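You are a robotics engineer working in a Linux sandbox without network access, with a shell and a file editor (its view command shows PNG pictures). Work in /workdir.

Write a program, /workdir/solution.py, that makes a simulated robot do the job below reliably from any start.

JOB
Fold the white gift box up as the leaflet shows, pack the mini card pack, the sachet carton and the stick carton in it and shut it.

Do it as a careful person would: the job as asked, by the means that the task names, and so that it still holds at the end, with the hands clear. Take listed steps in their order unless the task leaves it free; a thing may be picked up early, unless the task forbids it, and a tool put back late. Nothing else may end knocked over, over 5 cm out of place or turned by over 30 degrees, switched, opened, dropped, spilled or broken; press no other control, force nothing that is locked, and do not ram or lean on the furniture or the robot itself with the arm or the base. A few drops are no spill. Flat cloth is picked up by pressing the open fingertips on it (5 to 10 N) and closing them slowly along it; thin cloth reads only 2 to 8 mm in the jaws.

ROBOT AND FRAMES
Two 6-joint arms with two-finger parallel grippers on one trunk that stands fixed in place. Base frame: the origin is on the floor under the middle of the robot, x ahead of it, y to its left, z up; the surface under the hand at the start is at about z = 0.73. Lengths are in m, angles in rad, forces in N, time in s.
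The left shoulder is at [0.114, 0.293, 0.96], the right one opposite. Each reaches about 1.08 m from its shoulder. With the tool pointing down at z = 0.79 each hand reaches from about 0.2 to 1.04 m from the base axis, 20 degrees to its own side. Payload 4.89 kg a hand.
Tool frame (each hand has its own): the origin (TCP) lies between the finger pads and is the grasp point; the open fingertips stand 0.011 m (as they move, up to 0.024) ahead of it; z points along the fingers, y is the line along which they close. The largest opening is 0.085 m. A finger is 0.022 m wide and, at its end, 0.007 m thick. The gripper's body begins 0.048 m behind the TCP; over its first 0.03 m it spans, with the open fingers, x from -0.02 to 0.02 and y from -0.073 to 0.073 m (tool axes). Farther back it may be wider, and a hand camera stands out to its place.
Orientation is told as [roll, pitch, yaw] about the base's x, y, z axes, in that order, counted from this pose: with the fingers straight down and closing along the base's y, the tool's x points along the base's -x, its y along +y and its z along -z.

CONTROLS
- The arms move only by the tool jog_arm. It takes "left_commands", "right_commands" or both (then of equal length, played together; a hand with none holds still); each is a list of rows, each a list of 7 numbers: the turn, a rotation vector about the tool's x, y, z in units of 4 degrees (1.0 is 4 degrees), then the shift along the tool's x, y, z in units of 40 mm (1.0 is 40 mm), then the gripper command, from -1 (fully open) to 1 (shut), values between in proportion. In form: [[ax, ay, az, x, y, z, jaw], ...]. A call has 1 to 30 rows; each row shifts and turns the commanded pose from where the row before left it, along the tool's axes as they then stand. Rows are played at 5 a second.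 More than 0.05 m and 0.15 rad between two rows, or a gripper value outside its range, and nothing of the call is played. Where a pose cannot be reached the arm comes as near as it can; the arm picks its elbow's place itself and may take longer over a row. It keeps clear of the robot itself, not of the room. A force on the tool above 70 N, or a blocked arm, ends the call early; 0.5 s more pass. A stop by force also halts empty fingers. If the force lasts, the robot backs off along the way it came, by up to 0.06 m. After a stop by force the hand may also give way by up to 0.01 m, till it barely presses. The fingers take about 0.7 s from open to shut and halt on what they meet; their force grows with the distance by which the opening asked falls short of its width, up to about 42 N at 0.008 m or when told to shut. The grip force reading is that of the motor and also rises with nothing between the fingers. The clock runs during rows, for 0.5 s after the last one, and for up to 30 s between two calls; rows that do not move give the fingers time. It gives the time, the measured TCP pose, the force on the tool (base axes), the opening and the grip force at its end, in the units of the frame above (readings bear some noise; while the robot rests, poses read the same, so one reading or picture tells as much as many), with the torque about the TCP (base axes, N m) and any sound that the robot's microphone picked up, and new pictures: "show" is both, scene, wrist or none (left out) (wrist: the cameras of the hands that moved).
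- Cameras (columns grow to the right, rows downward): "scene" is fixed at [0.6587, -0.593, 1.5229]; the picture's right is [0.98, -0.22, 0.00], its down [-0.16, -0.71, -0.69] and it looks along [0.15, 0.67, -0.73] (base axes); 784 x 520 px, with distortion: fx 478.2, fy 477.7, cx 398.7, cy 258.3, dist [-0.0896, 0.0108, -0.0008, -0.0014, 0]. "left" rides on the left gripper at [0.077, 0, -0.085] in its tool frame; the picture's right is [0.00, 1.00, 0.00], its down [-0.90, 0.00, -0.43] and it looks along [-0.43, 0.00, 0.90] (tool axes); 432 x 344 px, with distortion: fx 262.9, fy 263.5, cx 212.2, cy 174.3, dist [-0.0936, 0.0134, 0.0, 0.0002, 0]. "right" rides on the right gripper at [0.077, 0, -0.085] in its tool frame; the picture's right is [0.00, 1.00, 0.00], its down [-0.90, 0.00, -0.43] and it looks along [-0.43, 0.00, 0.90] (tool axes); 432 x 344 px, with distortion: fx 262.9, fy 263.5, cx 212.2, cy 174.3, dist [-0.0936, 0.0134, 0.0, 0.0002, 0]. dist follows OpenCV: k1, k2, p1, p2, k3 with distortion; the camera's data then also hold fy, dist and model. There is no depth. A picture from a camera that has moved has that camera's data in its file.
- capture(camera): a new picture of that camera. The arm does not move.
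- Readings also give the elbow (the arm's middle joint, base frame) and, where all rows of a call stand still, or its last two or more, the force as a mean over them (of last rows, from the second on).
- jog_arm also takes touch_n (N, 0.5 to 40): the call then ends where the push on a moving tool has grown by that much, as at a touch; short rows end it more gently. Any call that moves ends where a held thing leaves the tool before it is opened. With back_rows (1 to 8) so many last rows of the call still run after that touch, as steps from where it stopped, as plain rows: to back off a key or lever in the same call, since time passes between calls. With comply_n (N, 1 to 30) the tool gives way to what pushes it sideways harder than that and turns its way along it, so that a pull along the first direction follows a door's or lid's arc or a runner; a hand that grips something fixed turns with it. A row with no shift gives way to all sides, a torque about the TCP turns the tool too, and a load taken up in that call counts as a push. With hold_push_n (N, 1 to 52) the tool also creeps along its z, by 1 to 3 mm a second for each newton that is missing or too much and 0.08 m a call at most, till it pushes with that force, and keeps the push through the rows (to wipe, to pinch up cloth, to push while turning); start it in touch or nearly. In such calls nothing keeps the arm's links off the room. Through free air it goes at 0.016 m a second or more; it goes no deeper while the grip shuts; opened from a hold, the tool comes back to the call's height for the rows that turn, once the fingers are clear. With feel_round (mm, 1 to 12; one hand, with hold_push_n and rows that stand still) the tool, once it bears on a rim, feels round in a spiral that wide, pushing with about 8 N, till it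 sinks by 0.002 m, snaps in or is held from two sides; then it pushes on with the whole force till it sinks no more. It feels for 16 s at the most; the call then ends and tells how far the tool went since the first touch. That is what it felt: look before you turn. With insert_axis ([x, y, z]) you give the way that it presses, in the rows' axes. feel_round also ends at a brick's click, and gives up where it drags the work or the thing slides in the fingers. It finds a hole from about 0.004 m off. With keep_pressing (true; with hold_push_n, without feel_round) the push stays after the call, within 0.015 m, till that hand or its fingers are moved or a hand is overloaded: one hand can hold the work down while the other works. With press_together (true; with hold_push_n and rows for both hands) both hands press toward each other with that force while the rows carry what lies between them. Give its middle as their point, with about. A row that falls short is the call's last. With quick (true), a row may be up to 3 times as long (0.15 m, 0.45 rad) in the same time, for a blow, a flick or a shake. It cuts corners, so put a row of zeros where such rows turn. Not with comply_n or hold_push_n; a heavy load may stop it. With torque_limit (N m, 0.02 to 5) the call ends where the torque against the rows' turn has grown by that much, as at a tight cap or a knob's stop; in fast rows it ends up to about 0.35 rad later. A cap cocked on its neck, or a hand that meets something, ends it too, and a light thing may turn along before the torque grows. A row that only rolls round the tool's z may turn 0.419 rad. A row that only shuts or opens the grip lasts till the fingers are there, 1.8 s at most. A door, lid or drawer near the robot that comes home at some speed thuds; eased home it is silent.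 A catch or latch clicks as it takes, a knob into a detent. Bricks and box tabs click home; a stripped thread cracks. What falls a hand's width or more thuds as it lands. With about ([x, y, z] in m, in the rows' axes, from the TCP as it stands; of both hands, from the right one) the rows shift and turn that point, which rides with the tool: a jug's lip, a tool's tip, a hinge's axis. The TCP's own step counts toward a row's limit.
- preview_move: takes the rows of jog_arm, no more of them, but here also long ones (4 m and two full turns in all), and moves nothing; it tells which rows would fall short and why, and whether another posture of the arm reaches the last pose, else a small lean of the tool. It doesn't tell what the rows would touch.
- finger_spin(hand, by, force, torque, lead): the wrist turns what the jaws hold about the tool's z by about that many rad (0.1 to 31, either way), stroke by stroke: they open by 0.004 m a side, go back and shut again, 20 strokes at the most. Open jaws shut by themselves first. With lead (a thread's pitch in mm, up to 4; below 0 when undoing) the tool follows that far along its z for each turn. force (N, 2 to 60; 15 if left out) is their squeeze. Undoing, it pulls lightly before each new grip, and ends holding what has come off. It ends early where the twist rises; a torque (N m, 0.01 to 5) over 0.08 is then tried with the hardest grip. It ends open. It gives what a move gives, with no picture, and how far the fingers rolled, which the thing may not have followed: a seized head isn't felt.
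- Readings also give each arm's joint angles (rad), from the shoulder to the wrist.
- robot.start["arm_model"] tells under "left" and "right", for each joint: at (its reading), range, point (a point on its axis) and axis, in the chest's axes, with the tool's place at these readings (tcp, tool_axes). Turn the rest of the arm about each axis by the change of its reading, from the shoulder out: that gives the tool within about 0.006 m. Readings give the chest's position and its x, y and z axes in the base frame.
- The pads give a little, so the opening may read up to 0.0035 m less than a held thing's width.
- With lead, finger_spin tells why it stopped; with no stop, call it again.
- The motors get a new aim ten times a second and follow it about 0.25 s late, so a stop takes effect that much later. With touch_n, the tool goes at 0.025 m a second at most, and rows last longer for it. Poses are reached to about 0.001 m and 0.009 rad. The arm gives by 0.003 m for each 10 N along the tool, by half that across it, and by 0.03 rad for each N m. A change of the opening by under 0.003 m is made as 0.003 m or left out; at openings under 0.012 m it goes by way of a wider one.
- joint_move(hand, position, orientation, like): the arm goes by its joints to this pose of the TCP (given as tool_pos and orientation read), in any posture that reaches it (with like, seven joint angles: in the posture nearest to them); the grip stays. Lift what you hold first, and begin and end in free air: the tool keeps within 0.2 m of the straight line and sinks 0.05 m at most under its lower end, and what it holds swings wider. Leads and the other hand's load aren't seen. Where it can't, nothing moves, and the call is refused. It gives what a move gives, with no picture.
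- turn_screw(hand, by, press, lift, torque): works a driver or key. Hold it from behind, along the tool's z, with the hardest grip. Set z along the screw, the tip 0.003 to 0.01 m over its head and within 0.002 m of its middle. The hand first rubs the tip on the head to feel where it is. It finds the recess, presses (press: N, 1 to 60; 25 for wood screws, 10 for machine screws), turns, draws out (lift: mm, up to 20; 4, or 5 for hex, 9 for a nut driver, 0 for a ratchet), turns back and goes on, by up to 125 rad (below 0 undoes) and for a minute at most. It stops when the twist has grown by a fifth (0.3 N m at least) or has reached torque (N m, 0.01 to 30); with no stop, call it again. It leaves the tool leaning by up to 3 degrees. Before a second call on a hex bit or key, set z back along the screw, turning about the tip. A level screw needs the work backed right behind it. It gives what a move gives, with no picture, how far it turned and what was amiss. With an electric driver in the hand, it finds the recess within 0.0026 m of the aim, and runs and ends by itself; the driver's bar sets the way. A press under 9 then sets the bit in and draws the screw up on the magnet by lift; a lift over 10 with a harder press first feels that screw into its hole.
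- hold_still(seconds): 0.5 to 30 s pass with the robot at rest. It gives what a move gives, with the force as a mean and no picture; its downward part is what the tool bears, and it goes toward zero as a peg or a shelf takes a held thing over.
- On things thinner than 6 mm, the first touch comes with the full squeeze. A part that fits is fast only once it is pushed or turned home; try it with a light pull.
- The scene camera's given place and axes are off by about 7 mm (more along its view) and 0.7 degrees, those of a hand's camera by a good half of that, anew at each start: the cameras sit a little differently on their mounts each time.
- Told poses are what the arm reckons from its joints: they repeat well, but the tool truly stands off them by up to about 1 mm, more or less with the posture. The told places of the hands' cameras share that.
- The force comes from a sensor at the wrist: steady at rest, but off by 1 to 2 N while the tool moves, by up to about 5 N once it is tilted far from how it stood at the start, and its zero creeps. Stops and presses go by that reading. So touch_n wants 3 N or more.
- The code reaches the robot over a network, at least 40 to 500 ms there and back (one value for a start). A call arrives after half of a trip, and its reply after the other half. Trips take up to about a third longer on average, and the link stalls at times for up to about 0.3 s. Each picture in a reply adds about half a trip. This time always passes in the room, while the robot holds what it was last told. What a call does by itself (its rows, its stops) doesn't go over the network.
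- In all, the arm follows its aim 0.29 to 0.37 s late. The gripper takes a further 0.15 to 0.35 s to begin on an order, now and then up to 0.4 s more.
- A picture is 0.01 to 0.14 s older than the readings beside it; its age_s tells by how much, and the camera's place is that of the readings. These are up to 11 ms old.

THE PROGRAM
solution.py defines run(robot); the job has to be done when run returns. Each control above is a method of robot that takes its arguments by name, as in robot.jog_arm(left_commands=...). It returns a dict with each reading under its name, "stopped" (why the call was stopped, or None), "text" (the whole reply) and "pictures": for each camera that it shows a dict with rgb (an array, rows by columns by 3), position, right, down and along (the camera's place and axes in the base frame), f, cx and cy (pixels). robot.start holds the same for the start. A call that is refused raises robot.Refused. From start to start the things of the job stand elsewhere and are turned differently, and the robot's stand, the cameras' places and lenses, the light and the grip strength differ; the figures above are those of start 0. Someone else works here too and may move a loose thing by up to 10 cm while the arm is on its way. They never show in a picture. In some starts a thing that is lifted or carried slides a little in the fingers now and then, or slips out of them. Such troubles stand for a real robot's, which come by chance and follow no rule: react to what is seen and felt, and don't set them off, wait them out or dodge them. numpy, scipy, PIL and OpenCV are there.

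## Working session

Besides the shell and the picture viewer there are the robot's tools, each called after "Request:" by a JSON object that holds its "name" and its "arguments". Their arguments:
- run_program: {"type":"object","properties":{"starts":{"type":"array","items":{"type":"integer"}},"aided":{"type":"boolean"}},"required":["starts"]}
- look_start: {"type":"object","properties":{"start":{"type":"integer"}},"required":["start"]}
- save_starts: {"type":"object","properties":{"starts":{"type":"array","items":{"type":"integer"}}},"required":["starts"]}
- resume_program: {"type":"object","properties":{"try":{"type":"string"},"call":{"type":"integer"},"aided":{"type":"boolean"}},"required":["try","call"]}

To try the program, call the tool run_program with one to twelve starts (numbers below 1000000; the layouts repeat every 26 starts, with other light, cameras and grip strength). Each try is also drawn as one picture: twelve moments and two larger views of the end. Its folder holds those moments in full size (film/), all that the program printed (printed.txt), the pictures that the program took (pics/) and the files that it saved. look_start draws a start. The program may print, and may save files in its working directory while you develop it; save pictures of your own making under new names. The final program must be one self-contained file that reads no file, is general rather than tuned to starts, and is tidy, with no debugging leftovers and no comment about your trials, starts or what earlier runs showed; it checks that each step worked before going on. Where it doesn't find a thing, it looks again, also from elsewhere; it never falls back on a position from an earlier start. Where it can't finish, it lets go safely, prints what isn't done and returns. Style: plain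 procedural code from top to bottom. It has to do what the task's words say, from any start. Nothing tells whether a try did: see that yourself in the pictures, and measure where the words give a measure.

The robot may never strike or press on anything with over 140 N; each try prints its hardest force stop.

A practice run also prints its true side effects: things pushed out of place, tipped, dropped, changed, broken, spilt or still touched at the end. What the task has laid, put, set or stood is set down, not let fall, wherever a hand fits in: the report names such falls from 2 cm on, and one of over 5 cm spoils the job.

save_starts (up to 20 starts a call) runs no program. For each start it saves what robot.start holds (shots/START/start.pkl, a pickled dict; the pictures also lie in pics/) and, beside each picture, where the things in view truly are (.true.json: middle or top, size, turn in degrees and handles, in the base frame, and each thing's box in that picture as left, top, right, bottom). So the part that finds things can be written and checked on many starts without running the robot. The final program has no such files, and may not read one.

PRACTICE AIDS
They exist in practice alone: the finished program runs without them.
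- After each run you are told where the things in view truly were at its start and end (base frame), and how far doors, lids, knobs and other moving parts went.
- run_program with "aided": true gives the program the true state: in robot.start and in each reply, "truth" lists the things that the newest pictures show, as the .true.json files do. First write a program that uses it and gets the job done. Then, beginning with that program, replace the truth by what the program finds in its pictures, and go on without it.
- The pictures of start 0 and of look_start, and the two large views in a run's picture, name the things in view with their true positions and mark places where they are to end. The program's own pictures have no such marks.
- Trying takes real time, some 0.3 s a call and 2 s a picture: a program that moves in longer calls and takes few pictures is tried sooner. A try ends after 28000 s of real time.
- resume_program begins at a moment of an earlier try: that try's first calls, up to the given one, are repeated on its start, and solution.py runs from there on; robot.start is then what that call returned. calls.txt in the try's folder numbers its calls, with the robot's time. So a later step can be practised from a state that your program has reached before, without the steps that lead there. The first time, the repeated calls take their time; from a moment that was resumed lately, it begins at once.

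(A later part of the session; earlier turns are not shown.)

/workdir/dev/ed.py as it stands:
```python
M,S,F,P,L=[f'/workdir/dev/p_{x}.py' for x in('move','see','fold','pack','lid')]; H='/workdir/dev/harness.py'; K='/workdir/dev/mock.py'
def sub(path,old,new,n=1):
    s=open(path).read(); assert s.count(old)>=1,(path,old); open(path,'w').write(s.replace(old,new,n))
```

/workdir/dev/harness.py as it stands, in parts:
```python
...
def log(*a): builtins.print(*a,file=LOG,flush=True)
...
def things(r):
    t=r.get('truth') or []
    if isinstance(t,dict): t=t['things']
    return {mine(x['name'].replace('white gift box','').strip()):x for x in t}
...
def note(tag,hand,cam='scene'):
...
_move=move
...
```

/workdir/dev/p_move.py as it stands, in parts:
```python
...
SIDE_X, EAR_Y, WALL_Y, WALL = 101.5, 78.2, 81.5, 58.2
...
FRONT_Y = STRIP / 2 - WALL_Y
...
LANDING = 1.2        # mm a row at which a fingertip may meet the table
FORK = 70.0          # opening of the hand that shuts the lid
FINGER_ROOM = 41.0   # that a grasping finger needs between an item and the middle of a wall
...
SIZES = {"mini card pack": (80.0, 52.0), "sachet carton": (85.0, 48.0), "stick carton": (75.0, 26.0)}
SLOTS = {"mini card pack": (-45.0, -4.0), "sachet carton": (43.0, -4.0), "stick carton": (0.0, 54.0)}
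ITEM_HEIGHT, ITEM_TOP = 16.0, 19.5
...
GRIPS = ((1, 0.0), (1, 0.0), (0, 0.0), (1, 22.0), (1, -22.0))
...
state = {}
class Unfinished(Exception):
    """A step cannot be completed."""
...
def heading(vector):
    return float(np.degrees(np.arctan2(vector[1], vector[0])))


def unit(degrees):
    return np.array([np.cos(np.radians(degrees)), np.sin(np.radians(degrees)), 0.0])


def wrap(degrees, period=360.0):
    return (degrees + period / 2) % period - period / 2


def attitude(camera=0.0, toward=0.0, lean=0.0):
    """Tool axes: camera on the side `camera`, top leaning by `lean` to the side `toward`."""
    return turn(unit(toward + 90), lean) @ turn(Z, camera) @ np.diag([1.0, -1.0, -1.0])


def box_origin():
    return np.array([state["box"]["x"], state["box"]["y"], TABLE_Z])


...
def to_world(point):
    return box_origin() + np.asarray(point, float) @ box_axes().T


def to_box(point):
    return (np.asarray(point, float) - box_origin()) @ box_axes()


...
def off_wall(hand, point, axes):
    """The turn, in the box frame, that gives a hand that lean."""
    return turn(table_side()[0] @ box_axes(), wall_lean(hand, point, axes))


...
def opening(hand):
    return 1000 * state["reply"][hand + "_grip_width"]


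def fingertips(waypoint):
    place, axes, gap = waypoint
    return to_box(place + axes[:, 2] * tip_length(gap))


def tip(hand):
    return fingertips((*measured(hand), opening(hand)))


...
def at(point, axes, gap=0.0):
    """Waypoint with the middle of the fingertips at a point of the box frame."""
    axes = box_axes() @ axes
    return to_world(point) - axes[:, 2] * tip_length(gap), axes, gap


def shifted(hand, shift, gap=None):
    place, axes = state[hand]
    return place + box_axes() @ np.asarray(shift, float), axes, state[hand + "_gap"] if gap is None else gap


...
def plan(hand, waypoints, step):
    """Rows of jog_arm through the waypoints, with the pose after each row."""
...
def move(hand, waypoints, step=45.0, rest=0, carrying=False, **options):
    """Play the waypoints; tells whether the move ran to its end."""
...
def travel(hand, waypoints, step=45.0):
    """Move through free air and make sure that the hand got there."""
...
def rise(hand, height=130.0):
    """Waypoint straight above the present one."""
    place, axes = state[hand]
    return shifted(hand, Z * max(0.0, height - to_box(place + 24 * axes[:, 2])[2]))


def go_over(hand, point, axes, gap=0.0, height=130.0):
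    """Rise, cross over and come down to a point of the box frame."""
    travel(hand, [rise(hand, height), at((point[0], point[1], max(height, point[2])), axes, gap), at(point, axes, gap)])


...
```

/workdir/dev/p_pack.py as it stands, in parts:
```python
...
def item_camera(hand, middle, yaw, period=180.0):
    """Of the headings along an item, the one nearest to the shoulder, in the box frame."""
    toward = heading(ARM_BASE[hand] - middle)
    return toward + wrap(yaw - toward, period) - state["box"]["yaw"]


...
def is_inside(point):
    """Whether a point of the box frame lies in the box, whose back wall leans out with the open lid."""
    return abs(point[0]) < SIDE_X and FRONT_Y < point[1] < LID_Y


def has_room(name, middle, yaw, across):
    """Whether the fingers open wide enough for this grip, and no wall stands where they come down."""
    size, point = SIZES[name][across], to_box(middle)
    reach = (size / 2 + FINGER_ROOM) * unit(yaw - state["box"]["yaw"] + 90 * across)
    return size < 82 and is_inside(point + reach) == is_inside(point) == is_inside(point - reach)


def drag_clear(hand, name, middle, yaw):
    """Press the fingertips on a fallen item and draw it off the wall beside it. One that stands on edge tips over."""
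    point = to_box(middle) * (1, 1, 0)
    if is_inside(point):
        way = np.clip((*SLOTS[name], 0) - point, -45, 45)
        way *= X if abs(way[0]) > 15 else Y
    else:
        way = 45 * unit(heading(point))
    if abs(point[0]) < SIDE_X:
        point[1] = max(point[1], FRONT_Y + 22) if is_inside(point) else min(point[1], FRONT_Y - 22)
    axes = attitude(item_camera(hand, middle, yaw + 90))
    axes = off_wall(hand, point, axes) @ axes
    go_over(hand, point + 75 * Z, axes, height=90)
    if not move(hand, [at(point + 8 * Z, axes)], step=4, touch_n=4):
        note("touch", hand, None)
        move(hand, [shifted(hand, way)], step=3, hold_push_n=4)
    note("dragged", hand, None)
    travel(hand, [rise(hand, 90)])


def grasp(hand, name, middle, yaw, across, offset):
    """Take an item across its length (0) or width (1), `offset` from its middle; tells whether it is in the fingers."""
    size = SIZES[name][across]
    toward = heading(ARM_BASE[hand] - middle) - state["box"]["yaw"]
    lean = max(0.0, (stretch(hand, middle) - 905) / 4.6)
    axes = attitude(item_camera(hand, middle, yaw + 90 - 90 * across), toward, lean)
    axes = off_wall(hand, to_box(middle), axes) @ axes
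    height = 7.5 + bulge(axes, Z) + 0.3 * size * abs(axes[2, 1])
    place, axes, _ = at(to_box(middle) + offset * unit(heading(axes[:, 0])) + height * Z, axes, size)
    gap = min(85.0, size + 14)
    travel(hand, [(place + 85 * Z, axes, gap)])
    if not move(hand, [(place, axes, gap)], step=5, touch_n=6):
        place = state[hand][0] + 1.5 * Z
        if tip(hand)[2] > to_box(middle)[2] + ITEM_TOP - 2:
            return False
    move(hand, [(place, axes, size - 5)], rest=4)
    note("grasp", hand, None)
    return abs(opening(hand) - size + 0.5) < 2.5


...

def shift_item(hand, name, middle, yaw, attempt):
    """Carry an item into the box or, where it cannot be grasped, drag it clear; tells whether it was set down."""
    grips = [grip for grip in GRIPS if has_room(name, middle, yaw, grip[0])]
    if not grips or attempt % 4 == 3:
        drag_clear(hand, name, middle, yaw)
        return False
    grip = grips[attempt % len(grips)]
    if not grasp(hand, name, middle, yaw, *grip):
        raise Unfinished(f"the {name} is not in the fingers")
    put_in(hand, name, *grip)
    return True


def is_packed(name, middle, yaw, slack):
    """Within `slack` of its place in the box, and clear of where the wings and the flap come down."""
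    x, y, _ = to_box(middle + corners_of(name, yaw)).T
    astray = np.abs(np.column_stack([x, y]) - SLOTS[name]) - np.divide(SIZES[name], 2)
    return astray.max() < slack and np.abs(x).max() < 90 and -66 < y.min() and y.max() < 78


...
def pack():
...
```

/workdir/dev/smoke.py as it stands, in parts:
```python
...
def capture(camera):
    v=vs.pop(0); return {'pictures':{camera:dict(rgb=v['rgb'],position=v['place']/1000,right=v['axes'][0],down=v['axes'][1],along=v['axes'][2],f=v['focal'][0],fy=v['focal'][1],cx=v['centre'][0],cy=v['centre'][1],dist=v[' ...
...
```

```bash
cd /workdir && cat > /tmp/e.py <<'EOF'
exec(open('dev/ed.py').read())
s=open(P).read()
a=s.index('def drag_clear'); b=s.index('def grasp(')
s=s[:a]+'''def drag_clear(hand, name, middle, yaw, attempt):
    """Press the fingertips on a fallen item and draw it off the wall beside it. One that stands on edge tips over."""
    point = to_box(middle) * (1, 1, 0)
    way = unit(heading(point))
    if is_inside(point):
        sideways = SLOTS[name][0] - point[0]
        way = np.sign(sideways) * X if abs(sideways) > 18 and attempt % 2 else Y * np.sign(20 - point[1])
    if abs(point[0]) < SIDE_X:
        point[1] = max(point[1], FRONT_Y + 22) if is_inside(point) else min(point[1], FRONT_Y - 22)
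    axes = attitude(item_camera(hand, middle, yaw + 90))
    axes = off_wall(hand, point, axes) @ axes
    go_over(hand, point + 85 * Z, axes, height=100)
    if not move(hand, [at(point + 8 * Z, axes)], step=4, touch_n=4):
        note("touch", hand, None)
        move(hand, [shifted(hand, 0 * Z)] * 4 + [shifted(hand, 42 * way)], step=2, hold_push_n=6)
    note("dragged", hand, None)
    travel(hand, [rise(hand, 100)])


'''+s[b:]
open(P,'w').write(s)
sub(P,'drag_clear(hand, name, middle, yaw)\n','drag_clear(hand, name, middle, yaw, attempt)\n')
sub(P,'''        if tip(hand)[2] > to_box(middle)[2] + ITEM_TOP - 2:
            return False
''','')
sub(P,'return abs(opening(hand) - size + 0.5) < 2.5','return -3 < opening(hand) - size < 4')
EOF
python /tmp/e.py; cat > dev/drops2.py <<'EOF'

_put_in=put_in
def truth_all(hand):
    T={**things(state['robot'].capture(camera='scene')),**things(state['robot'].capture(camera=hand))}
    return ' | '.join('%s %s y%.0f'%(n[:4],to_box(1000*np.array(T[n]['centre'])).round(),wrap(T[n]['yaw']-state['box']['yaw'],180)) for n in SIZES if n in T)
def put_in(hand,name,across,offset):
    todo=CASES[state['robot_key']].get(name[:4]) if 'robot_key' in state else None
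    if not todo: return _put_in(hand,name,across,offset)
    y=todo.pop(0); gap=state[hand+'_gap']
    a,axes,_=rise(hand,78)
    camera=item_camera(hand,box_origin(),state['box']['yaw']+90-90*across)
    b,axes2,_=at((*SLOTS[name],80),attitude(camera),gap)
    _,poses=plan(hand,[(a,axes,gap),(b,axes2,gap)],25)
    k=next((i for i,p in enumerate(poses) if to_box(p[0])[2]>70 and to_box(p[0])[1]>y-15),len(poses)-1)
    dy=to_world((0,y-to_box(poses[k][0])[1],0))-box_origin()
    path=[(p+dy*(i>=k),ax,gap+16*(i>k)) for i,(p,ax,_) in enumerate((poses+[poses[-1]]*2)[:k+3])]
    _move(hand,path,step=45,rest=2); state[hand+'_gap']=gap
    log('DROP',name,y,truth_all(hand),'t%.0f'%state['reply']['time'])
    raise Unfinished('test slip')
def droppack():
    state['robot_key']=HAND_KEY(); 
    try: pack()
    finally:
        log('END',truth_all('right'))
def HAND_KEY(): return min(CASES,key=lambda k:abs(k-state['reply']['time']))
EOF
ls runs/069_start57/*.pkl | grep -v fit; ls -d runs/069* runs/070* runs/078*; for s in 57 58 59 60; do dev/mk pack 69 lift_lid s=$s v=0 2>/dev/null; done; for s in 52 53 54 55 56; do dev/mk pack 70 lift_lid s=$s v=0 2>/dev/null; done
```

```text
runs/069_start57/fold_ears.pkl
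runs/069_start57/fold_front.pkl
runs/069_start57/fold_lid_panels.pkl
runs/069_start57/fold_sides.pkl
runs/069_start57/lift_lid.pkl
runs/069_start57/pack.pkl
runs/069_start57/shut_box.pkl
runs/069_start57/survey.pkl
runs/069_start52
runs/069_start57
runs/069_start59
runs/069_start63
runs/069_start64
runs/069_start65
runs/069_start67
runs/069_start68
runs/070_start54
runs/070_start55
runs/070_start56
runs/070_start61
runs/070_start72
runs/070_start74
runs/070_start77
runs/070_start79
runs/078_start111
runs/078_start92
resume 069_start57 ['194', '613.5', 's', 'hold_still']
resume 069_start59 ['200', '612.8', 's', 'hold_still']
resume 070_start54 ['194', '616.2', 's', 'hold_still']
resume 070_start55 ['193', '598.6', 's', 'hold_still']
resume 070_start56 ['195', '589.2', 's', 'hold_still']
```

```bash
cd /workdir && sed -i "s/todo=CASES\[state\['robot_key'\]\].get(name\[:4\]) if 'robot_key' in state else None/todo=CASES.get(name[:4])/; /^def HAND_KEY/d; s/    state\['robot_key'\]=HAND_KEY(); //" dev/drops2.py && cat > dev/dt <<'EOF'
#!/bin/bash
# dev/dt run start "CASES"
cd /workdir; (cat dev/drops2.py; echo "CASES=$3") > dev/extra.py; dev/mk droppack,shut_box $1 lift_lid s=$2 v=0
EOF
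cat > dev/dl <<'EOF'
#!/bin/bash
cd /workdir; for r in "$@"; do echo "#### $r"; grep -v "^ fit\|stop l\|stop r\|^touch\|heard" runs/$r*/log.txt | sed 's/ e \[[^]]*\]//' | cut -c1-130 | awk '/^ item/{last=$0;next}{if(last!="")print last; last=""; print}'; done
EOF
chmod +x dev/dt dev/dl; dev/dt 69 57 "dict(mini=[-70],sach=[-85],stic=[-65])"
```

```text
resume 069_start57 ['194', '613.5', 's', 'hold_still']
```

Request:
{"name": "resume_program", "arguments": {"try": "069_start57", "call": 194, "aided": true}}

```text
start 57: the program ran to its end; ended at 1164 s after 249 calls; force stops 0; side effects: none; picture: runs/098_start57/film.png
truly, at the start (base frame, m): white gift box middle [0.778, -0.005, 0.731], turned 180.0 degrees; mini card pack middle [0.794, 0.345, 0.742], turned -166.0 degrees; white gift box inside top [0.778, -0.006, 0.733], turned 180.0 degrees; sachet carton middle [0.814, 0.267, 0.742], turned -167.0 degrees; stick carton middle [0.777, 0.41, 0.742], turned -165.0 degrees; white gift box right back ear middle [0.647, -0.112, 0.731], turned to 0.0 degrees (shut 90.0, open 0.0); white gift box right lid wing middle [0.658, -0.224, 0.731], turned to 0.0 degrees (shut 90.0, open 0.0); white gift box back wall middle [0.778, -0.115, 0.731], turned to -0.0 degrees (shut 90.0, open 0.0); white gift box right side middle [0.647, -0.005, 0.731], turned to 0.0 degrees (shut 90.0, open 0.0); white gift box lid middle [0.778, -0.221, 0.731], turned to 0.0 degrees (shut 90.0, open 0.0); white gift box lid flap middle [0.778, -0.322, 0.731], turned to 0.0 degrees (shut 90.0, open 0.0); gift tray middle [0.797, 0.333, 0.736], turned -166.0 degrees; white gift box right front ear middle [0.648, 0.103, 0.731], turned to -0.0 degrees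 (shut 90.0, open 0.0); white gift box left lid wing middle [0.897, -0.224, 0.731], turned to 0.0 degrees (shut 90.0, open 0.0); white gift box left back ear middle [0.908, -0.112, 0.731], turned to 0.0 degrees (shut 90.0, open 0.0); white gift box front wall middle [0.778, 0.106, 0.731], turned to -0.0 degrees (shut 90.0, open 0.0)
truly, at the end (base frame, m): white gift box middle [0.705, -0.137, 0.731], turned 178.0 degrees; white gift box lid middle [0.705, -0.145, 0.8], turned to 84.7 degrees (shut 90.0, open 0.0); white gift box left lid wing middle [0.801, -0.142, 0.778], turned to 94.1 degrees (shut 90.0, open 0.0); white gift box wall top middle [0.708, -0.059, 0.79], turned to 88.0 degrees (shut 90.0, open 0.0); white gift box lid flap middle [0.708, -0.068, 0.786], turned to 92.7 degrees (shut 90.0, open 0.0); white gift box left side middle [0.807, -0.141, 0.761], turned to 89.4 degrees (shut 90.0, open 0.0); white gift box inner wall middle [0.708, -0.062, 0.761], turned to 91.3 degrees (shut 90.0, open 0.0); white gift box front wall middle [0.708, -0.055, 0.761], turned to 89.5 degrees (shut 90.0, open 0.0); white gift box back wall middle [0.702, -0.22, 0.761], turned to 87.3 degrees (shut 90.0, open 0.0); white gift box right lid wing middle [0.611, -0.136, 0.778], turned to 96.6 degrees (shut 90.0, open 0.0); white gift box right back ear middle [0.63, -0.213, 0.761], turned to 89.4 degrees (shut 90.0, open 0.0); white gift box right side middle [0.604, -0.133, 0.761], turned to 89.2 degrees (shut 90.0, open 0.0); box leaflet middle [1.058, 0.022, 0.863], turned -90.0 degrees; gift tray middle [0.797, 0.333, 0.736], turned -166.0 degrees
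truly, parts that move: white gift box right back ear turns from 90 (shut) to 0 (open) degrees: 0 at the start, -47 to 154.9 on the way, 89.4 at the end; white gift box right lid wing turns from 90 (shut) to 0 (open) degrees: 0 at the start, 0 to 161.2 on the way, 96.6 at the end; white gift box back wall turns from 90 (shut) to 0 (open) degrees: -0 at the start, -0.1 to 90.4 on the way, 87.3 at the end; white gift box right side turns from 90 (shut) to 0 (open) degrees: 0 at the start, 0 to 151.7 on the way, 89.2 at the end; white gift box lid turns from 90 (shut) to 0 (open) degrees: 0 at the start, -1.4 to 84.7 on the way, 84.7 at the end; white gift box lid flap turns from 90 (shut) to 0 (open) degrees: 0 at the start, 0 to 134.6 on the way, 92.7 at the end; white gift box right front ear turns from 90 (shut) to 0 (open) degrees: -0 at the start, -47 to 158 on the way, 89.6 at the end; white gift box left lid wing turns from 90 (shut) to 0 (open) degrees: 0 at the start, 0 to 160 on the way, 94.1 at the end
```

```bash
cd /workdir && dev/dl 098
```

```text
#### 098
== droppack t614 10:45:36 cpu1
 item3 stic s [ -90. -442.] r0.7 err [-1.3 -0.2] 0 z742
 survey4 [689.7 -33. ] 181 [0.75, 0.69] err [ 0.3 -2. ] 0.6
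 item7 mini l [-105. -378.] r0.6 err [-1.   0.2] -0 z742
grasp l t646 [-106. -378.    8.] F [-0.  0.  0.] w52.1 
DROP mini card pack -70 mini [-59. -28.  11.] y-0 | sach [-126. -300.   12.] y13 | stic [ -89. -443.   12.] y15 t651
PRINT Trouble: test slip
 item10 mini l [-59. -29.] r0.7 err [-0.7  0.1] -0 z741
dragged l t674 [-58.  12.  19.] F [ 0. -3.  6.] w0.0 
 item13 mini l [-58. -21.] r0.8 err [-0.1  0.5] 2 z741
dragged l t701 [-59.  21.  19.] F [-0. -4.  6.] w0.0 
 item16 mini l [-58. -21.] r0.5 err [-0.   0.2] -1 z741
dragged l t728 [-58.  21.  19.] F [ 0. -3.  5.] w0.0 
 item19 mini l [-58. -20.] r0.7 err [-0.9  0.5] 0 z741
dragged l t755 [-58.  21.  19.] F [ 0. -3.  6.] w0.0 
 item22 mini l [-58. -18.] r0.6 err [-1.2  0.4] -0 z741
dragged l t781 [-58.  23.  19.] F [ 1. -4.  6.] w0.0 
 item25 mini l [-59. -15.] r0.7 err [-0.5  0.4] -0 z741
dragged l t808 [-59.  28.  19.] F [ 1. -3.  4.] w0.0 
 item28 mini l [-58. -13.] r0.6 err [-0.5  0.1] -0 z741
dragged l t835 [-58.  29.  19.] F [-0. -2.  4.] w0.0 
 item31 mini l [-59.  -8.] r0.7 err [-0.6  0.1] -0 z741
grasp l t857 [-59.  -8.   8.] F [-0. -0.  1.] w52.1 
set l t864 [-45.  -4.   8.] F [ 0. -0.  3.] w52.1 
 item37 sach l [ -93. -398.] r0.6 err [-1.1  0.7] 0 z742
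grasp l t892 [ -92. -398.    8.] F [-0.  0.  0.] w47.1 
DROP sachet carton -85 mini [-48.  -3.  11.] y-0 | sach [ 19. -29.  21.] y7 | stic [ -50. -539.   12.] y18 t897
PRINT Trouble: test slip
 item40 sach l [ 11. -24.] r1.9 err [ 7.5 -5.2] -1 z751
dragged l t919 [ 54. -24.  22.] F [-0. -0.  2.] w0.0 
 item43 sach l [ 13. -25.] r1.9 err [ 7.1 -4.9] 0 z751
dragged l t945 [14. 17. 30.] F [ 1. -2.  4.] w0.0 
 item46 sach l [ 16. -11.] r1.8 err [ 5.  -2.3] -1 z750
dragged l t970 [ 59. -11.  21.] F [-0. -0.  2.] w0.0 
 item49 sach l [ 18. -11.] r1.9 err [ 5. -2.] -2 z750
grasp l t992 [ 18. -10.   7.] F [-0. -0.  1.] w47.1 
set l t999 [42. -3.  7.] F [-0. -1.  3.] w47.1 
 item55 stic l [ -49. -547.] r0.5 err [-0.1  0.1] 2 z742
grasp l t1028 [ -49. -548.    8.] F [-0. -0.  2.] w25.8 
DROP stick carton -65 mini [-48.  -2.  11.] y1 | sach [47. -2. 11.] y-0 | stic [-13. -41.  11.] y2 t1034
PRINT Trouble: test slip
 item58 stic l [-12. -42.] r0.7 err [-0.8  0.5] 1 z741
grasp l t1053 [-12. -42.   8.] F [ 0. -0.  0.] w74.1 
set l t1060 [ 0. 54.  8.] F [ 0. -0.  2.] w74.1 
 item61 stic l [ 2. 54.] r0.4 err [-1.6 -0. ] 1 z741
END mini [-49.  -2.  11.] y1 | sach [47. -3. 11.] y-0 | stic [ 0. 54. 11.] y-0
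== shut_box t1078 10:48:46 cpu8
 item stic r none 66
FAIL Unfinished('the lid does not stay shut') ['shut_box:1467']
left [ 249.9 -220.   149.8] F [0.1 0.  0.1] q [ 24.  11.   0. 115. 126.  90. -17.]
right [-45.2   0.6 250.7] F [0. 0. 0.] q [11. 46.  0. 44. 76. 87. 12.]
time: 1162.3
l:85 fwg:94 wt:88 fl:93 fs:89 iw:91 fw:90 bw:87 nw:97 nbe:89 ns:89
```

```bash
cd /workdir && sed -n '/== shut_box/,$p' runs/098*/log.txt | cut -c1-200; sed -n '/^def lid_frame/,$p' dev/p_lid.py; tail -32 runs/098*/calls.txt
```

```text
== shut_box t1078 10:48:46 cpu8
 fit62 t1082 moved [-1.8 -0.1] 0.4 sh0.93 err [ 0.8 -2.3] -0.2
 fit63 t1162 moved [0.  0.8] 0.3 sh0.87 err [ 0.  -1.2] 0.1 bw:88/87 l:84/85 fl:80/93
 item mini r none 64
 item sach r none 65
 item stic r none 66
FAIL Unfinished('the lid does not stay shut') ['shut_box:1467']
left [ 249.9 -220.   149.8] e [0.1 0.5 0.1] F [0.1 0.  0.1] q [ 24.  11.   0. 115. 126.  90. -17.]
right [-45.2   0.6 250.7] e [0. 0. 0.] F [0. 0. 0.] q [11. 46.  0. 44. 76. 87. 12.]
time: 1162.3
l:85 fwg:94 wt:88 fl:93 fs:89 iw:91 fw:90 bw:87 nw:97 nbe:89 ns:89
def lid_frame(angle):
    """Directions along the lid and out of its top, with the lid tipped over from upright."""
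    cos, sin = np.cos(np.radians(angle)), np.sin(np.radians(angle))
    return cos * Z - sin * Y, cos * Y + sin * Z


def fork(angle, radius=60.0, pitch=None):
    """Open right hand with one finger on the lid and, unless a pitch is given, the other behind the back wall."""
    radial, normal = lid_frame(angle)
    front = np.array([45, WALL_Y, WALL + HALF]) + radius * radial + HALF * normal
    if pitch is None:
        pitch = np.degrees(np.arccos((WALL_Y + HALF - front[1]) / FORK))
    rear = turn(X, -pitch) @ Y
    return at(front + rear * FORK / 2 + normal * max(0.0, 6.5 * rear @ normal), attitude(0, 90, pitch), FORK)


def on_flap(angle, slope, reach, axes):
    """Left fingertip on the flap, which hangs `slope` degrees inward of plumb, `reach` from its crease."""
    hang, outside = turn(X, slope) @ -Z, turn(X, slope) @ -Y
    crease = np.array([45, WALL_Y, WALL + HALF]) + (FLAP_Y - LID_Y) * lid_frame(angle)[0]
    corner = -11 * axes[:, 0] + 6.5 * np.sign(axes[1, 1]) * axes[:, 1]
    return at(crease + reach * hang + HALF * outside - corner, axes)


def reach_behind_lid():
    """Hold the front wall down and put a finger behind the lid's end; gives the path that stands the lid up."""
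    axes = attitude(0, 90, 25)
    path = flap_path(np.array([45, WALL_Y, HALF]), Y, FLAP_Y + HALF - WALL_Y, axes, np.arange(18.0, 90.0, 4.0), 22.0)
    points = [fingertips(waypoint) + turn(X, -25) @ Y * FORK / 2 for waypoint in path]
    for _ in range(3):
        locate(y=20)
        try:
            go_over("right", points[0] + 28 * Y, axes, FORK, height=230)
            pin("left", 70, -74, attitude(-40, -40, 45), 18, WALL + 2 * HALF)
            return [at(point, axes, FORK) for point in points]
        except Unfinished as trouble:
            print("Trouble:", trouble)
            clear_hands()
    raise Unfinished("the box could not be held to shut it")


def tip_lid_over():
    push("right", reach_behind_lid(), 25, rest=1)
    note("lift", "right")
    push("right", [fork(angle, 128, 25) for angle in np.arange(0, 51, 5)], 25, rest=1)
    note("over", "right")
    push("right", [fork(50, 60, 37)], 25, step=10)
    push("right", [fork(50)], 25, step=3, rest=1)
    note("fork", "right")


def tuck_flap():
    """While the right hand brings the lid down, the left one keeps the flap inside the front wall."""
    axes = attitude(-40, -40, 45)
    # A pressing hand aims well under its fingertips, and would drag the box if it went aside before it is free.
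    move("left", [shifted("left", 26 * Z)], step=8, rest=1)
    settle("left")
    note("up", "left")
    travel("left", [shifted("left", (5, -35, 5)), on_flap(66, -68, 36, axes)], step=20)
    note("aside", "left")
    push("right", [fork(angle) for angle in (54, 58, 63)], 25, rest=1)
    note("fork", "right")
    push("left", [on_flap(62, slope, 36, axes) for slope in np.arange(-55, -7, 6)], 25, rest=1)
    note("flap", "left")
    for angle, slope, reach in ((66, -5, 35), (69, -3, 33), (72, -2, 28), (75, -4, 21), (78, -12, 15)):
        push("right", [fork(angle + 2)], 20, rest=1)
        push("left", [on_flap(angle, slope, reach, axes)], 20, rest=1)
        note("tuck", "left")
    move("left", [shifted("left", (0, -25, 3)), shifted("left", (40, -45, 40))], step=10, rest=1)
    note("off", "left")
    move("right", [fork(angle) for angle in (86, 90, 93.5)], step=2, rest=1, touch_n=35)
    note("down", "right")
    wait(5)


def is_shut():
    """Whether the lid lies level on the box and hides what is in it."""
    view = look("right", -45, 0, 0, 250, 15)
    model = best_fit(view, [], [{"back wall": 89.0, "lid": 92.0}])
    note("fit", None, (view, ("back wall", "lid"), model))
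    items = [find_item(view, name, to_world((*SLOTS[name], 0)), 130) for name in SIZES]
    showing = any(item and item[2] < 4 for item in items)
    return not showing and model["back wall"] + model["lid"] > 175 and share_seen(view, model) > 0.7


def shut_box():
    tip_lid_over()
    tuck_flap()
    move("right", [shifted("right", (0, 8, 15))], step=4, rest=1)
    travel("right", [rise("right", 220)])
    note("free", "right")
    clear_hands()
    if not is_shut():
        raise Unfinished("the lid does not stay shut")
412 1085.8 s jog_arm
413 1089.5 s jog_arm
414 1092.1 s jog_arm
415 1093.8 s jog_arm
416 1105.7 s jog_arm
417 1112.9 s jog_arm
418 1116.6 s jog_arm
419 1118.3 s jog_arm
420 1120.2 s jog_arm
421 1122.0 s jog_arm
422 1123.7 s jog_arm
423 1126.5 s jog_arm
424 1127.8 s jog_arm
425 1129.2 s jog_arm
426 1130.5 s jog_arm
427 1131.7 s jog_arm
428 1133.0 s jog_arm
429 1134.3 s jog_arm
430 1135.5 s jog_arm
431 1136.8 s jog_arm
432 1138.0 s jog_arm
433 1139.3 s jog_arm
434 1142.2 s jog_arm
435 1144.6 s jog_arm
436 1150.3 s hold_still
437 1152.5 s jog_arm
438 1154.3 s jog_arm
439 1156.2 s jog_arm
440 1158.9 s jog_arm
441 1162.3 s jog_arm
442 1162.4 s capture
443 1164.0 s jog_arm
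```

View /workdir/runs/098_start57/film.png

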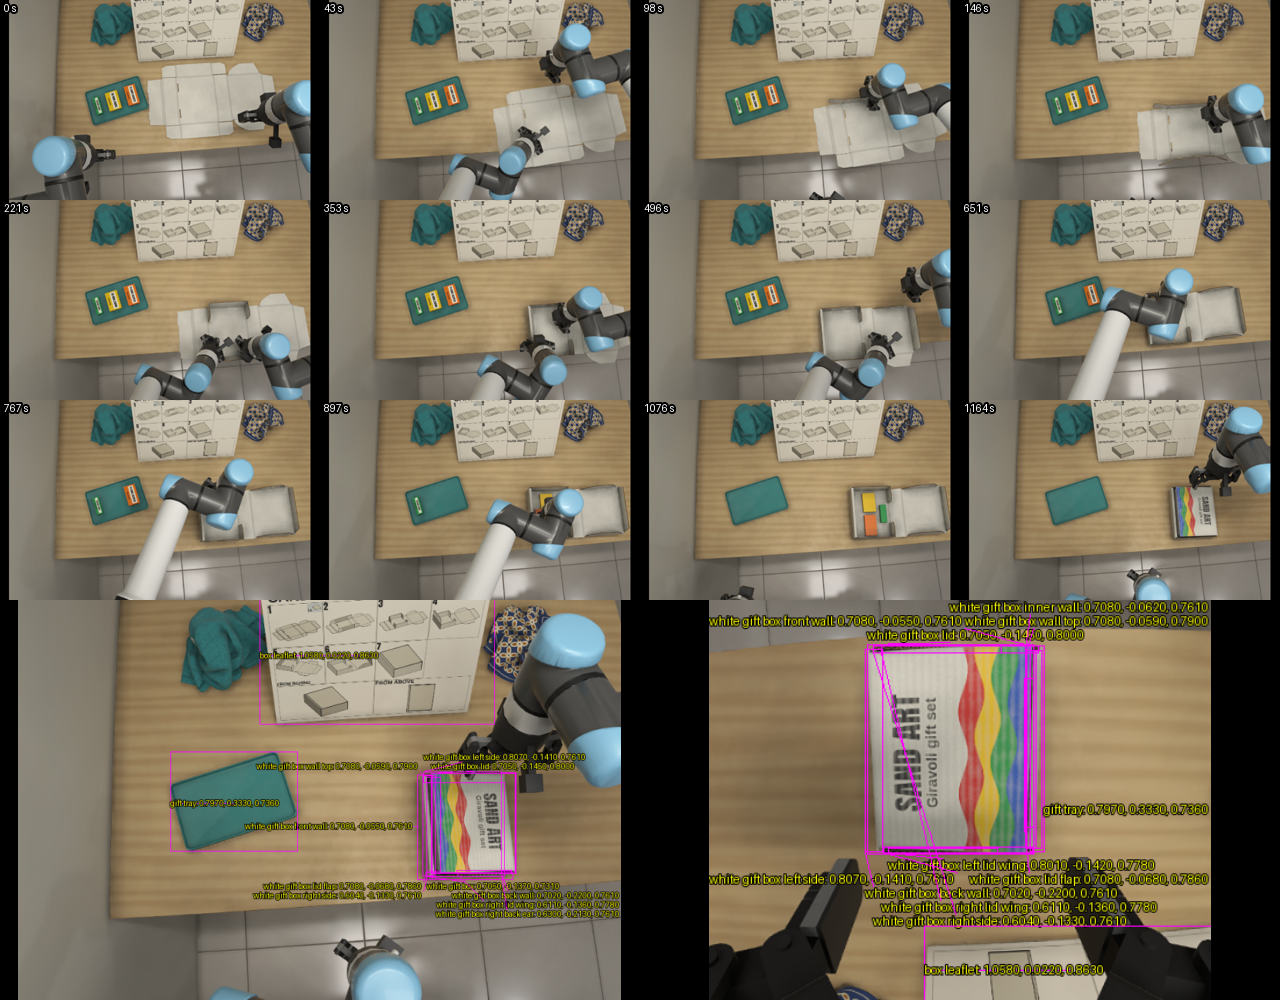

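```bash
cd /workdir && cat > /tmp/e.py <<'EOF'
exec(open('dev/ed.py').read())
s=open(P).read()
a=s.index('def drag_clear'); b=s.index('def grasp(')
s=s[:a]+'''def stroke(hand, point, camera, gap, way):
    """Come down over a point and draw the fingers along `way`, pressing on what they have met on the way down."""
    axes = attitude(item_camera(hand, to_world(point), state["box"]["yaw"] + camera))
    axes = off_wall(hand, point, axes) @ axes
    go_over(hand, point + 85 * Z, axes, gap, height=100)
    free = move(hand, [at(point + 7 * Z, axes, gap)], step=4, touch_n=4)
    note("touch", hand, None)
    move(hand, [shifted(hand, way)], step=3, **({"touch_n": 10} if free else {"hold_push_n": 4}))
    note("dragged", hand, None)
    travel(hand, [rise(hand, 100)])


def push_clear(hand, name, middle, yaw):
    """Get a fallen item away from the wall beside it; one that stands on edge tips over.

    Outside the box it follows the fingertips. Inside, the open fingers straddle the wall and one of them pushes it.
    """
    x, y, _ = to_box(middle)
    if not is_inside((x, y)):
        y = min(y, FRONT_Y - 22) if abs(x) < SIDE_X else y
        stroke(hand, np.array([x, y, 0]), yaw - state["box"]["yaw"] + 90, 0.0, 45 * unit(heading((x, y))))
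    elif abs(x) > abs(SLOTS[name][0]) + 18:
        stroke(hand, np.array([np.sign(x) * (SIDE_X - 4 + FORK / 2), max(y, -55), 0]), 90, FORK, -52 * np.sign(x) * X)
    else:
        stroke(hand, np.array([x, FRONT_Y + 7.5 - FORK / 2, 0]), 0, FORK, 36 * Y)


'''+s[b:]
open(P,'w').write(s)
sub(P,'drag_clear(hand, name, middle, yaw, attempt)\n','push_clear(hand, name, middle, yaw)\n')
sub(P,'drag it clear','push it clear')
sub(P,'np.abs(x).max() < 90','np.abs(x).max() < 88')
sub(M,'"mini card pack": (-45.0, -4.0), "sachet carton": (43.0, -4.0)','"mini card pack": (-44.5, -4.0), "sachet carton": (42.5, -4.0)')
sub(M,'# opening of the hand that shuts the lid','# opening of a hand that straddles a wall or the lid')
EOF
python /tmp/e.py; dev/dt 69 57 "dict(mini=[-70],sach=[-85],stic=[-65])"
```

```text
resume 069_start57 ['194', '613.5', 's', 'hold_still']
```

Request:
{"name": "resume_program", "arguments": {"try": "069_start57", "call": 194, "aided": true}}

```text
start 57: the program ran to its end; ended at 1269 s after 362 calls; force stops 0; side effects: none; picture: runs/099_start57/film.png
truly, at the start (base frame, m): white gift box middle [0.778, -0.005, 0.731], turned 180.0 degrees; mini card pack middle [0.794, 0.345, 0.742], turned -166.0 degrees; white gift box inside top [0.778, -0.006, 0.733], turned 180.0 degrees; sachet carton middle [0.814, 0.267, 0.742], turned -167.0 degrees; stick carton middle [0.777, 0.41, 0.742], turned -165.0 degrees; white gift box right back ear middle [0.647, -0.112, 0.731], turned to 0.0 degrees (shut 90.0, open 0.0); white gift box right lid wing middle [0.658, -0.224, 0.731], turned to 0.0 degrees (shut 90.0, open 0.0); white gift box back wall middle [0.778, -0.115, 0.731], turned to -0.0 degrees (shut 90.0, open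 0.0); white gift box right side middle [0.647, -0.005, 0.731], turned to 0.0 degrees (shut 90.0, open 0.0); white gift box lid middle [0.778, -0.221, 0.731], turned to 0.0 degrees (shut 90.0, open 0.0); white gift box lid flap middle [0.778, -0.322, 0.731], turned to 0.0 degrees (shut 90.0, open 0.0); gift tray middle [0.797, 0.333, 0.736], turned -166.0 degrees; white gift box right front ear middle [0.648, 0.103, 0.731], turned to -0.0 degrees (shut 90.0, open 0.0); white gift box left lid wing middle [0.897, -0.224, 0.731], turned to 0.0 degrees (shut 90.0, open 0.0); white gift box left back ear middle [0.908, -0.112, 0.731], turned to 0.0 degrees (shut 90.0, open 0.0); white gift box front wall middle [0.778, 0.106, 0.731], turned to -0.0 degrees (shut 90.0, open 0.0)
truly, at the end (base frame, m): white gift box middle [0.689, -0.024, 0.731], turned -180.0 degrees; mini card pack middle [0.739, -0.039, 0.741], turned -162.0 degrees; white gift box inside top [0.689, -0.026, 0.733], turned -180.0 degrees; sachet carton middle [0.681, -0.015, 0.757], turned -164.0 degrees; stick carton middle [0.687, -0.079, 0.751], turned 179.0 degrees; white gift box lid middle [0.689, -0.032, 0.789], turned to 92.7 degrees (shut 90.0, open 0.0); white gift box wall top middle [0.689, 0.054, 0.79], turned to 88.0 degrees (shut 90.0, open 0.0); white gift box left lid wing middle [0.786, -0.028, 0.766], turned to 89.8 degrees (shut 90.0, open 0.0); white gift box left side middle [0.791, -0.024, 0.761], turned to 89.5 degrees (shut 90.0, open 0.0); white gift box lid flap middle [0.689, 0.046, 0.763], turned to 87.2 degrees (shut 90.0, open 0.0); white gift box left back ear middle [0.762, -0.102, 0.761], turned to 89.5 degrees (shut 90.0, open 0.0); white gift box inner wall middle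 [0.689, 0.05, 0.761], turned to 91.3 degrees (shut 90.0, open 0.0); white gift box front wall middle [0.689, 0.057, 0.761], turned to 89.5 degrees (shut 90.0, open 0.0); white gift box back wall middle [0.69, -0.107, 0.761], turned to 87.9 degrees (shut 90.0, open 0.0); white gift box right lid wing middle [0.594, -0.029, 0.766], turned to 95.0 degrees (shut 90.0, open 0.0); white gift box right back ear middle [0.617, -0.103, 0.761], turned to 89.5 degrees (shut 90.0, open 0.0)
truly, parts that move: white gift box right back ear turns from 90 (shut) to 0 (open) degrees: 0 at the start, 0 to 90 on the way, 89.5 at the end; white gift box right lid wing turns from 90 (shut) to 0 (open) degrees: 0 at the start, 0 to 95.1 on the way, 95 at the end; white gift box back wall turns from 90 (shut) to 0 (open) degrees: -0 at the start, -0 to 90.4 on the way, 87.9 at the end; white gift box right side turns from 90 (shut) to 0 (open) degrees: 0 at the start, 0 to 89.5 on the way, 89.5 at the end; white gift box lid turns from 90 (shut) to 0 (open) degrees: 0 at the start, -0.9 to 92.8 on the way, 92.7 at the end; white gift box lid flap turns from 90 (shut) to 0 (open) degrees: 0 at the start, 0 to 103.7 on the way, 87.2 at the end; white gift box right front ear turns from 90 (shut) to 0 (open) degrees: -0 at the start, -0 to 89.6 on the way, 89.6 at the end; white gift box left lid wing turns from 90 (shut) to 0 (open) degrees: 0 at the start, 0 to 94.2 on the way, 89.8 at the end
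```

```bash
cd /workdir && sed -i 's/\\|^touch//' dev/dl && dev/dl 099; dev/dt 70 54 "dict(mini=[-95,-80],sach=[-100,-75],stic=[-90,-50])"
```

```text
#### 099
== droppack t614 10:52:12 cpu1
 item3 stic s [ -90. -442.] r0.6 err [-1.5 -0.1] 0 z742
 survey4 [689.7 -33. ] 181 [0.64, 0.71] err [ 0.3 -2. ] 0.6
 item7 mini l [-105. -378.] r0.6 err [-1.   0.1] -0 z742
grasp l t646 [-106. -379.    7.] F [0. 1. 1.] w52.1 
DROP mini card pack -70 mini [-58. -22.  11.] y3 | sach [-126. -300.   12.] y13 | stic [ -89. -443.   12.] y15 t651
PRINT Trouble: test slip
 item10 mini l [-57. -23.] r0.6 err [-0.8  0.6] 1 z741
touch l t670 [ -57. -105.    9.] F [0. 0. 1.] w69.9 
dragged l t673 [-57. -70.   3.] F [ 0. -1. -0.] w69.9 
 item13 mini l [-56.   4.] r0.6 err [-0.3  0.4] 2 z741
grasp l t693 [-34.   4.   8.] F [-0. -0.  0.] w52.4 
set l t700 [-22.  -4.   8.] F [-0.  0.  2.] w52.4 
 item19 sach l [-125. -301.] r0.6 err [-1.2  0.8] 0 z742
grasp l t727 [-125. -301.    7.] F [ 0. -0.  1.] w47.5 
DROP sachet carton -85 mini [-45.  -3.  11.] y-1 | sach [  2. -41.  22.] y4 | stic [ -90. -443.   12.] y15 t732
PRINT Trouble: test slip
 item22 sach l [  1. -38.] r2.2 err [ 1.6 -2.9] -1 z752
touch l t749 [   1. -105.   16.] F [-0.  0. -1.] w70.3 
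dragged l t752 [  1. -69.  12.] F [-0. -0. -0.] w70.3 
 item29 sach l [1. 2.] r2.4 err [ 1.7 -9.6] 0 z758
grasp l t784 [22.  5.  8.] F [1. 0. 0.] w43.3 
PRINT Trouble: the sachet carton is not in the fingers
 item38 sach l [-5. -8.] r5.9 err [ 8.5 -4.2] 1 z757
touch l t817 [   0. -105.    8.] F [-1.  0.  1.] w70.3 
dragged l t820 [ -1. -69.   9.] F [-1. -1.  4.] w70.3 
 item47 sach l [-4. -7.] r5.6 err [ 8.4 -4.5] 2 z757
grasp l t856 [ 1. -1. 19.] F [-0.  0.  4.] w43.7 
PRINT Trouble: the sachet carton is not in the fingers
 item56 sach l [-6. -4.] r5.9 err [10.1 -5. ] -0 z757
grasp l t890 [-1.  1. 19.] F [-2.  1.  5.] w43.7 
PRINT Trouble: the sachet carton is not in the fingers
 item65 sach l [-5. -3.] r5.7 err [ 8.8 -4.4] 0 z757
grasp l t925 [20.  7.  6.] F [ 0.  0. -0.] w43.3 
PRINT Trouble: the sachet carton is not in the fingers
 item74 sach l [-5. -3.] r5.5 err [ 8.7 -4.1] 0 z757
touch l t958 [   0. -105.    8.] F [0. 0. 1.] w70.3 
dragged l t961 [ -1. -69.   9.] F [-1. -1.  2.] w70.3 
 item83 sach l [-4. -2.] r5.8 err [ 8.8 -5.4] -0 z757
grasp l t997 [ 0.  3. 19.] F [ 2. -1.  5.] w43.7 
PRINT Trouble: the sachet carton is not in the fingers
 item95 stic l [ -92. -435.] r0.6 err [-0.4 -0. ] 1 z742
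grasp l t1041 [ -92. -435.    7.] F [-0.  0.  1.] w25.8 
DROP stick carton -65 mini [-50.  10.  11.] y16 | sach [ 5. -9. 27.] y16 | stic [-28. -45.  16.] y4 t1046
PRINT Trouble: test slip
 item98 stic l [-29. -44.] r2.0 err [ 1.3 -1.3] -2 z746
touch l t1064 [-132.  -44.    8.] F [ 0. -1.  0.] w70.3 
dragged l t1068 [-79. -44.   7.] F [-0.  0. -0.] w70.3 
 item101 stic l [  5. -45.] r1.9 err [ 1.8 -2. ] 1 z746
grasp l t1092 [  5. -45.   6.] F [-0. -1.  1.] w74.1 
set l t1100 [-1. 54. 22.] F [-0. -0.  1.] w74.1 
 item104 stic l [ 2. 68.] r0.5 err [-1.4  0.4] 1 z741
touch l t1119 [   2. -105.    8.] F [-0.  2.  2.] w70.3 
dragged l t1122 [  1. -68.   8.] F [-1. -0.  2.] w70.3 
 item108 stic l [ 3. 68.] r0.3 err [-1.7  0.3] 1 z741
grasp l t1144 [-20.  70.  19.] F [-1.  0.  1.] w21.7 
PRINT Trouble: the stick carton is not in the fingers
 item111 stic l [ 3. 68.] r0.4 err [-0.7 -0.3] 1 z741
grasp l t1163 [ 2. 68.  9.] F [0. 0. 0.] w25.5 
set l t1170 [-0. 55. 24.] F [0. 0. 2.] w25.5 
 item114 stic l [-5. 59.] r2.1 err [ 5.2 -3.9] -4 z752
END mini [-50.  16.  11.] y18 | sach [ 7. -8. 27.] y16 | stic [-0. 55. 22.] y-1
== shut_box t1185 10:55:43 cpu13
 item stic r none 119
DONE t1269 10:56:23
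resume 070_start54 ['194', '616.2', 's', 'hold_still']
```

```bash
cd /workdir && cat > /tmp/e.py <<'EOF'
exec(open('dev/ed.py').read())
s=open(P).read()
a=s.index('def stroke'); b=s.index('def grasp(')
s=s[:a]+'''def stroke(hand, point, way, gap):
    """Come down over a point and draw the fingers along `way`, pressing on what they have met on the way down."""
    axes = attitude(item_camera(hand, to_world(point), state["box"]["yaw"] + heading(way) + (90 if gap else 0)))
    axes = off_wall(hand, point, axes) @ axes
    go_over(hand, point + 85 * Z, axes, gap, height=100)
    free = move(hand, [at(point + 7 * Z, axes, gap)], step=4, touch_n=4)
    note("touch", hand, None)
    move(hand, [shifted(hand, way)], step=3, **({"touch_n": 10} if free else {"hold_push_n": 4}))
    note("dragged", hand, None)
    travel(hand, [rise(hand, 100)])


def push_inward(hand, name, middle):
    """Straddle the wall that an item in the box lies too near to, and push the item off with the inner finger."""
    x, y, _ = to_box(middle)
    if abs(x) > abs(SLOTS[name][0]) + 18:
        stroke(hand, np.sign(x) * (SIDE_X - 4 + FORK / 2) * X + max(y, FRONT_Y + 22) * Y, -52 * np.sign(x) * X, FORK)
    else:
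        stroke(hand, x * X + (FRONT_Y + 7.5 - FORK / 2) * Y, 36 * Y, FORK)


def drag_aside(hand, middle, yaw):
    """Draw an item away from the front wall under the fingertips; one that stands on its edge tips over."""
    point, across = to_box(middle) * (1, 1, 0), unit(yaw - state["box"]["yaw"] + 90)
    if abs(point[0]) < SIDE_X and not is_inside(point):
        point[1] = min(point[1], FRONT_Y - 22)
    stroke(hand, point, np.copysign(45, across @ (Y if is_inside(point) else point)) * across, 0.0)


'''+s[b:]
a=s.index('def shift_item'); b=s.index('def is_packed(')
s=s[:a]+'''def shift_item(hand, name, middle, yaw, attempt):
    """Carry an item into the box or, where it cannot be grasped, move it clear; tells whether it was set down."""
    grips = [grip for grip in GRIPS if has_room(name, middle, yaw, grip[0])]
    if not grips and is_inside(to_box(middle)):
        push_inward(hand, name, middle)
        return False
    if not grips or attempt % 4 == 3:
        drag_aside(hand, middle, yaw)
        return False
    grip = grips[attempt % len(grips)]
    if not grasp(hand, name, middle, yaw, *grip):
        raise Unfinished(f"the {name} is not in the fingers")
    put_in(hand, name, *grip)
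    return True


'''+s[b:]
open(P,'w').write(s)
EOF
python /tmp/e.py; dev/dt 70 54 "dict(mini=[-95,-80],sach=[-100,-75],stic=[-90,-50])"
```

```text
resume 070_start54 ['194', '616.2', 's', 'hold_still']
```

Request:
{"name": "resume_program", "arguments": {"try": "070_start54", "call": 194, "aided": true}}

```text
start 54: the program ran to its end; ended at 1037 s after 210 calls; force stops 0; side effects: none; picture: runs/100_start54/film.png
truly, at the start (base frame, m): white gift box middle [0.661, -0.377, 0.731], turned 136.0 degrees; mini card pack middle [0.944, -0.113, 0.742], turned 99.0 degrees; white gift box inside top [0.66, -0.378, 0.733], turned 136.0 degrees; sachet carton middle [0.865, -0.126, 0.742], turned 98.0 degrees; stick carton middle [1.01, -0.102, 0.742], turned 100.0 degrees; white gift box right back ear middle [0.493, -0.364, 0.731], turned to 0.0 degrees (shut 90.0, open 0.0); white gift box right side middle [0.567, -0.286, 0.731], turned to 0.0 degrees (shut 90.0, open 0.0); white gift box back wall middle [0.585, -0.457, 0.731], turned to -0.0 degrees (shut 90.0, open 0.0); white gift box right lid wing middle [0.423, -0.453, 0.731], turned to 0.0 degrees (shut 90.0, open 0.0); white gift box lid middle [0.512, -0.533, 0.731], turned to 0.0 degrees (shut 90.0, open 0.0); white gift box right front ear middle [0.641, -0.209, 0.731], turned to -0.0 degrees (shut 90.0, open 0.0); white gift box front wall middle [0.738, -0.297, 0.731], turned to -0.0 degrees (shut 90.0, open 0.0); white gift box left back ear middle [0.681, -0.545, 0.731], turned to 0.0 degrees (shut 90.0, open 0.0); white gift box wall top middle [0.76, -0.273, 0.731], turned to -0.0 degrees (shut 90.0, open 0.0); white gift box left side middle [0.756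, -0.467, 0.731], turned to 0.0 degrees (shut 90.0, open 0.0); white gift box left lid wing middle [0.596, -0.618, 0.731], turned to 0.0 degrees (shut 90.0, open 0.0)
truly, at the end (base frame, m): white gift box middle [0.755, -0.255, 0.731], turned 128.0 degrees; mini card pack middle [0.738, -0.32, 0.741], turned -49.0 degrees; white gift box inside top [0.754, -0.256, 0.733], turned 128.0 degrees; sachet carton middle [0.732, -0.218, 0.741], turned -51.0 degrees; stick carton middle [1.01, -0.102, 0.742], turned 100.0 degrees; white gift box left lid wing middle [0.655, -0.453, 0.805], turned to 95.1 degrees (shut 90.0, open 0.0); white gift box lid flap middle [0.54, -0.423, 0.836], turned to 77.8 degrees (shut 90.0, open 0.0); white gift box lid middle [0.593, -0.382, 0.783], turned to -0.8 degrees (shut 90.0, open 0.0); white gift box right lid wing middle [0.538, -0.303, 0.805], turned to 94.5 degrees (shut 90.0, open 0.0); white gift box left back ear middle [0.737, -0.361, 0.761], turned to 86.8 degrees (shut 90.0, open 0.0); white gift box back wall middle [0.67, -0.321, 0.743], turned to 22.9 degrees (shut 90.0, open 0.0); white gift box right back ear middle [0.65, -0.245, 0.761], turned to 92.1 degrees (shut 90.0, open 0.0); white gift box left side middle [0.818, -0.335, 0.761], turned to 89.4 degrees (shut 90.0, open 0.0); white gift box wall top middle [0.817, -0.206, 0.789], turned to 91.8 degrees (shut 90.0, open 0.0); white gift box right side middle [0.692, -0.174, 0.761], turned to 89.4 degrees (shut 90.0, open 0.0); white gift box inner wall middle [0.814, -0.209, 0.761], turned to 87.5 degrees (shut 90.0, open 0.0)
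truly, parts that move: white gift box right back ear turns from 90 (shut) to 0 (open) degrees: 0 at the start, -34.6 to 158.7 on the way, 92.1 at the end; white gift box right side turns from 90 (shut) to 0 (open) degrees: 0 at the start, 0 to 148.6 on the way, 89.4 at the end; white gift box back wall turns from 90 (shut) to 0 (open) degrees: -0 at the start, -0.3 to 65.5 on the way, 22.9 at the end; white gift box right lid wing turns from 90 (shut) to 0 (open) degrees: 0 at the start, 0 to 160.1 on the way, 94.5 at the end; white gift box lid turns from 90 (shut) to 0 (open) degrees: 0 at the start, -0.8 to 5.6 on the way, -0.8 at the end; white gift box right front ear turns from 90 (shut) to 0 (open) degrees: -0 at the start, -34.7 to 153.2 on the way, 89.6 at the end; white gift box front wall turns from 90 (shut) to 0 (open) degrees: -0 at the start, -0 to 90.4 on the way, 89.5 at the end; white gift box left back ear turns from 90 (shut) to 0 (open) degrees: 0 at the start, -34.9 to 152.5 on the way, 86.8 at the end
```

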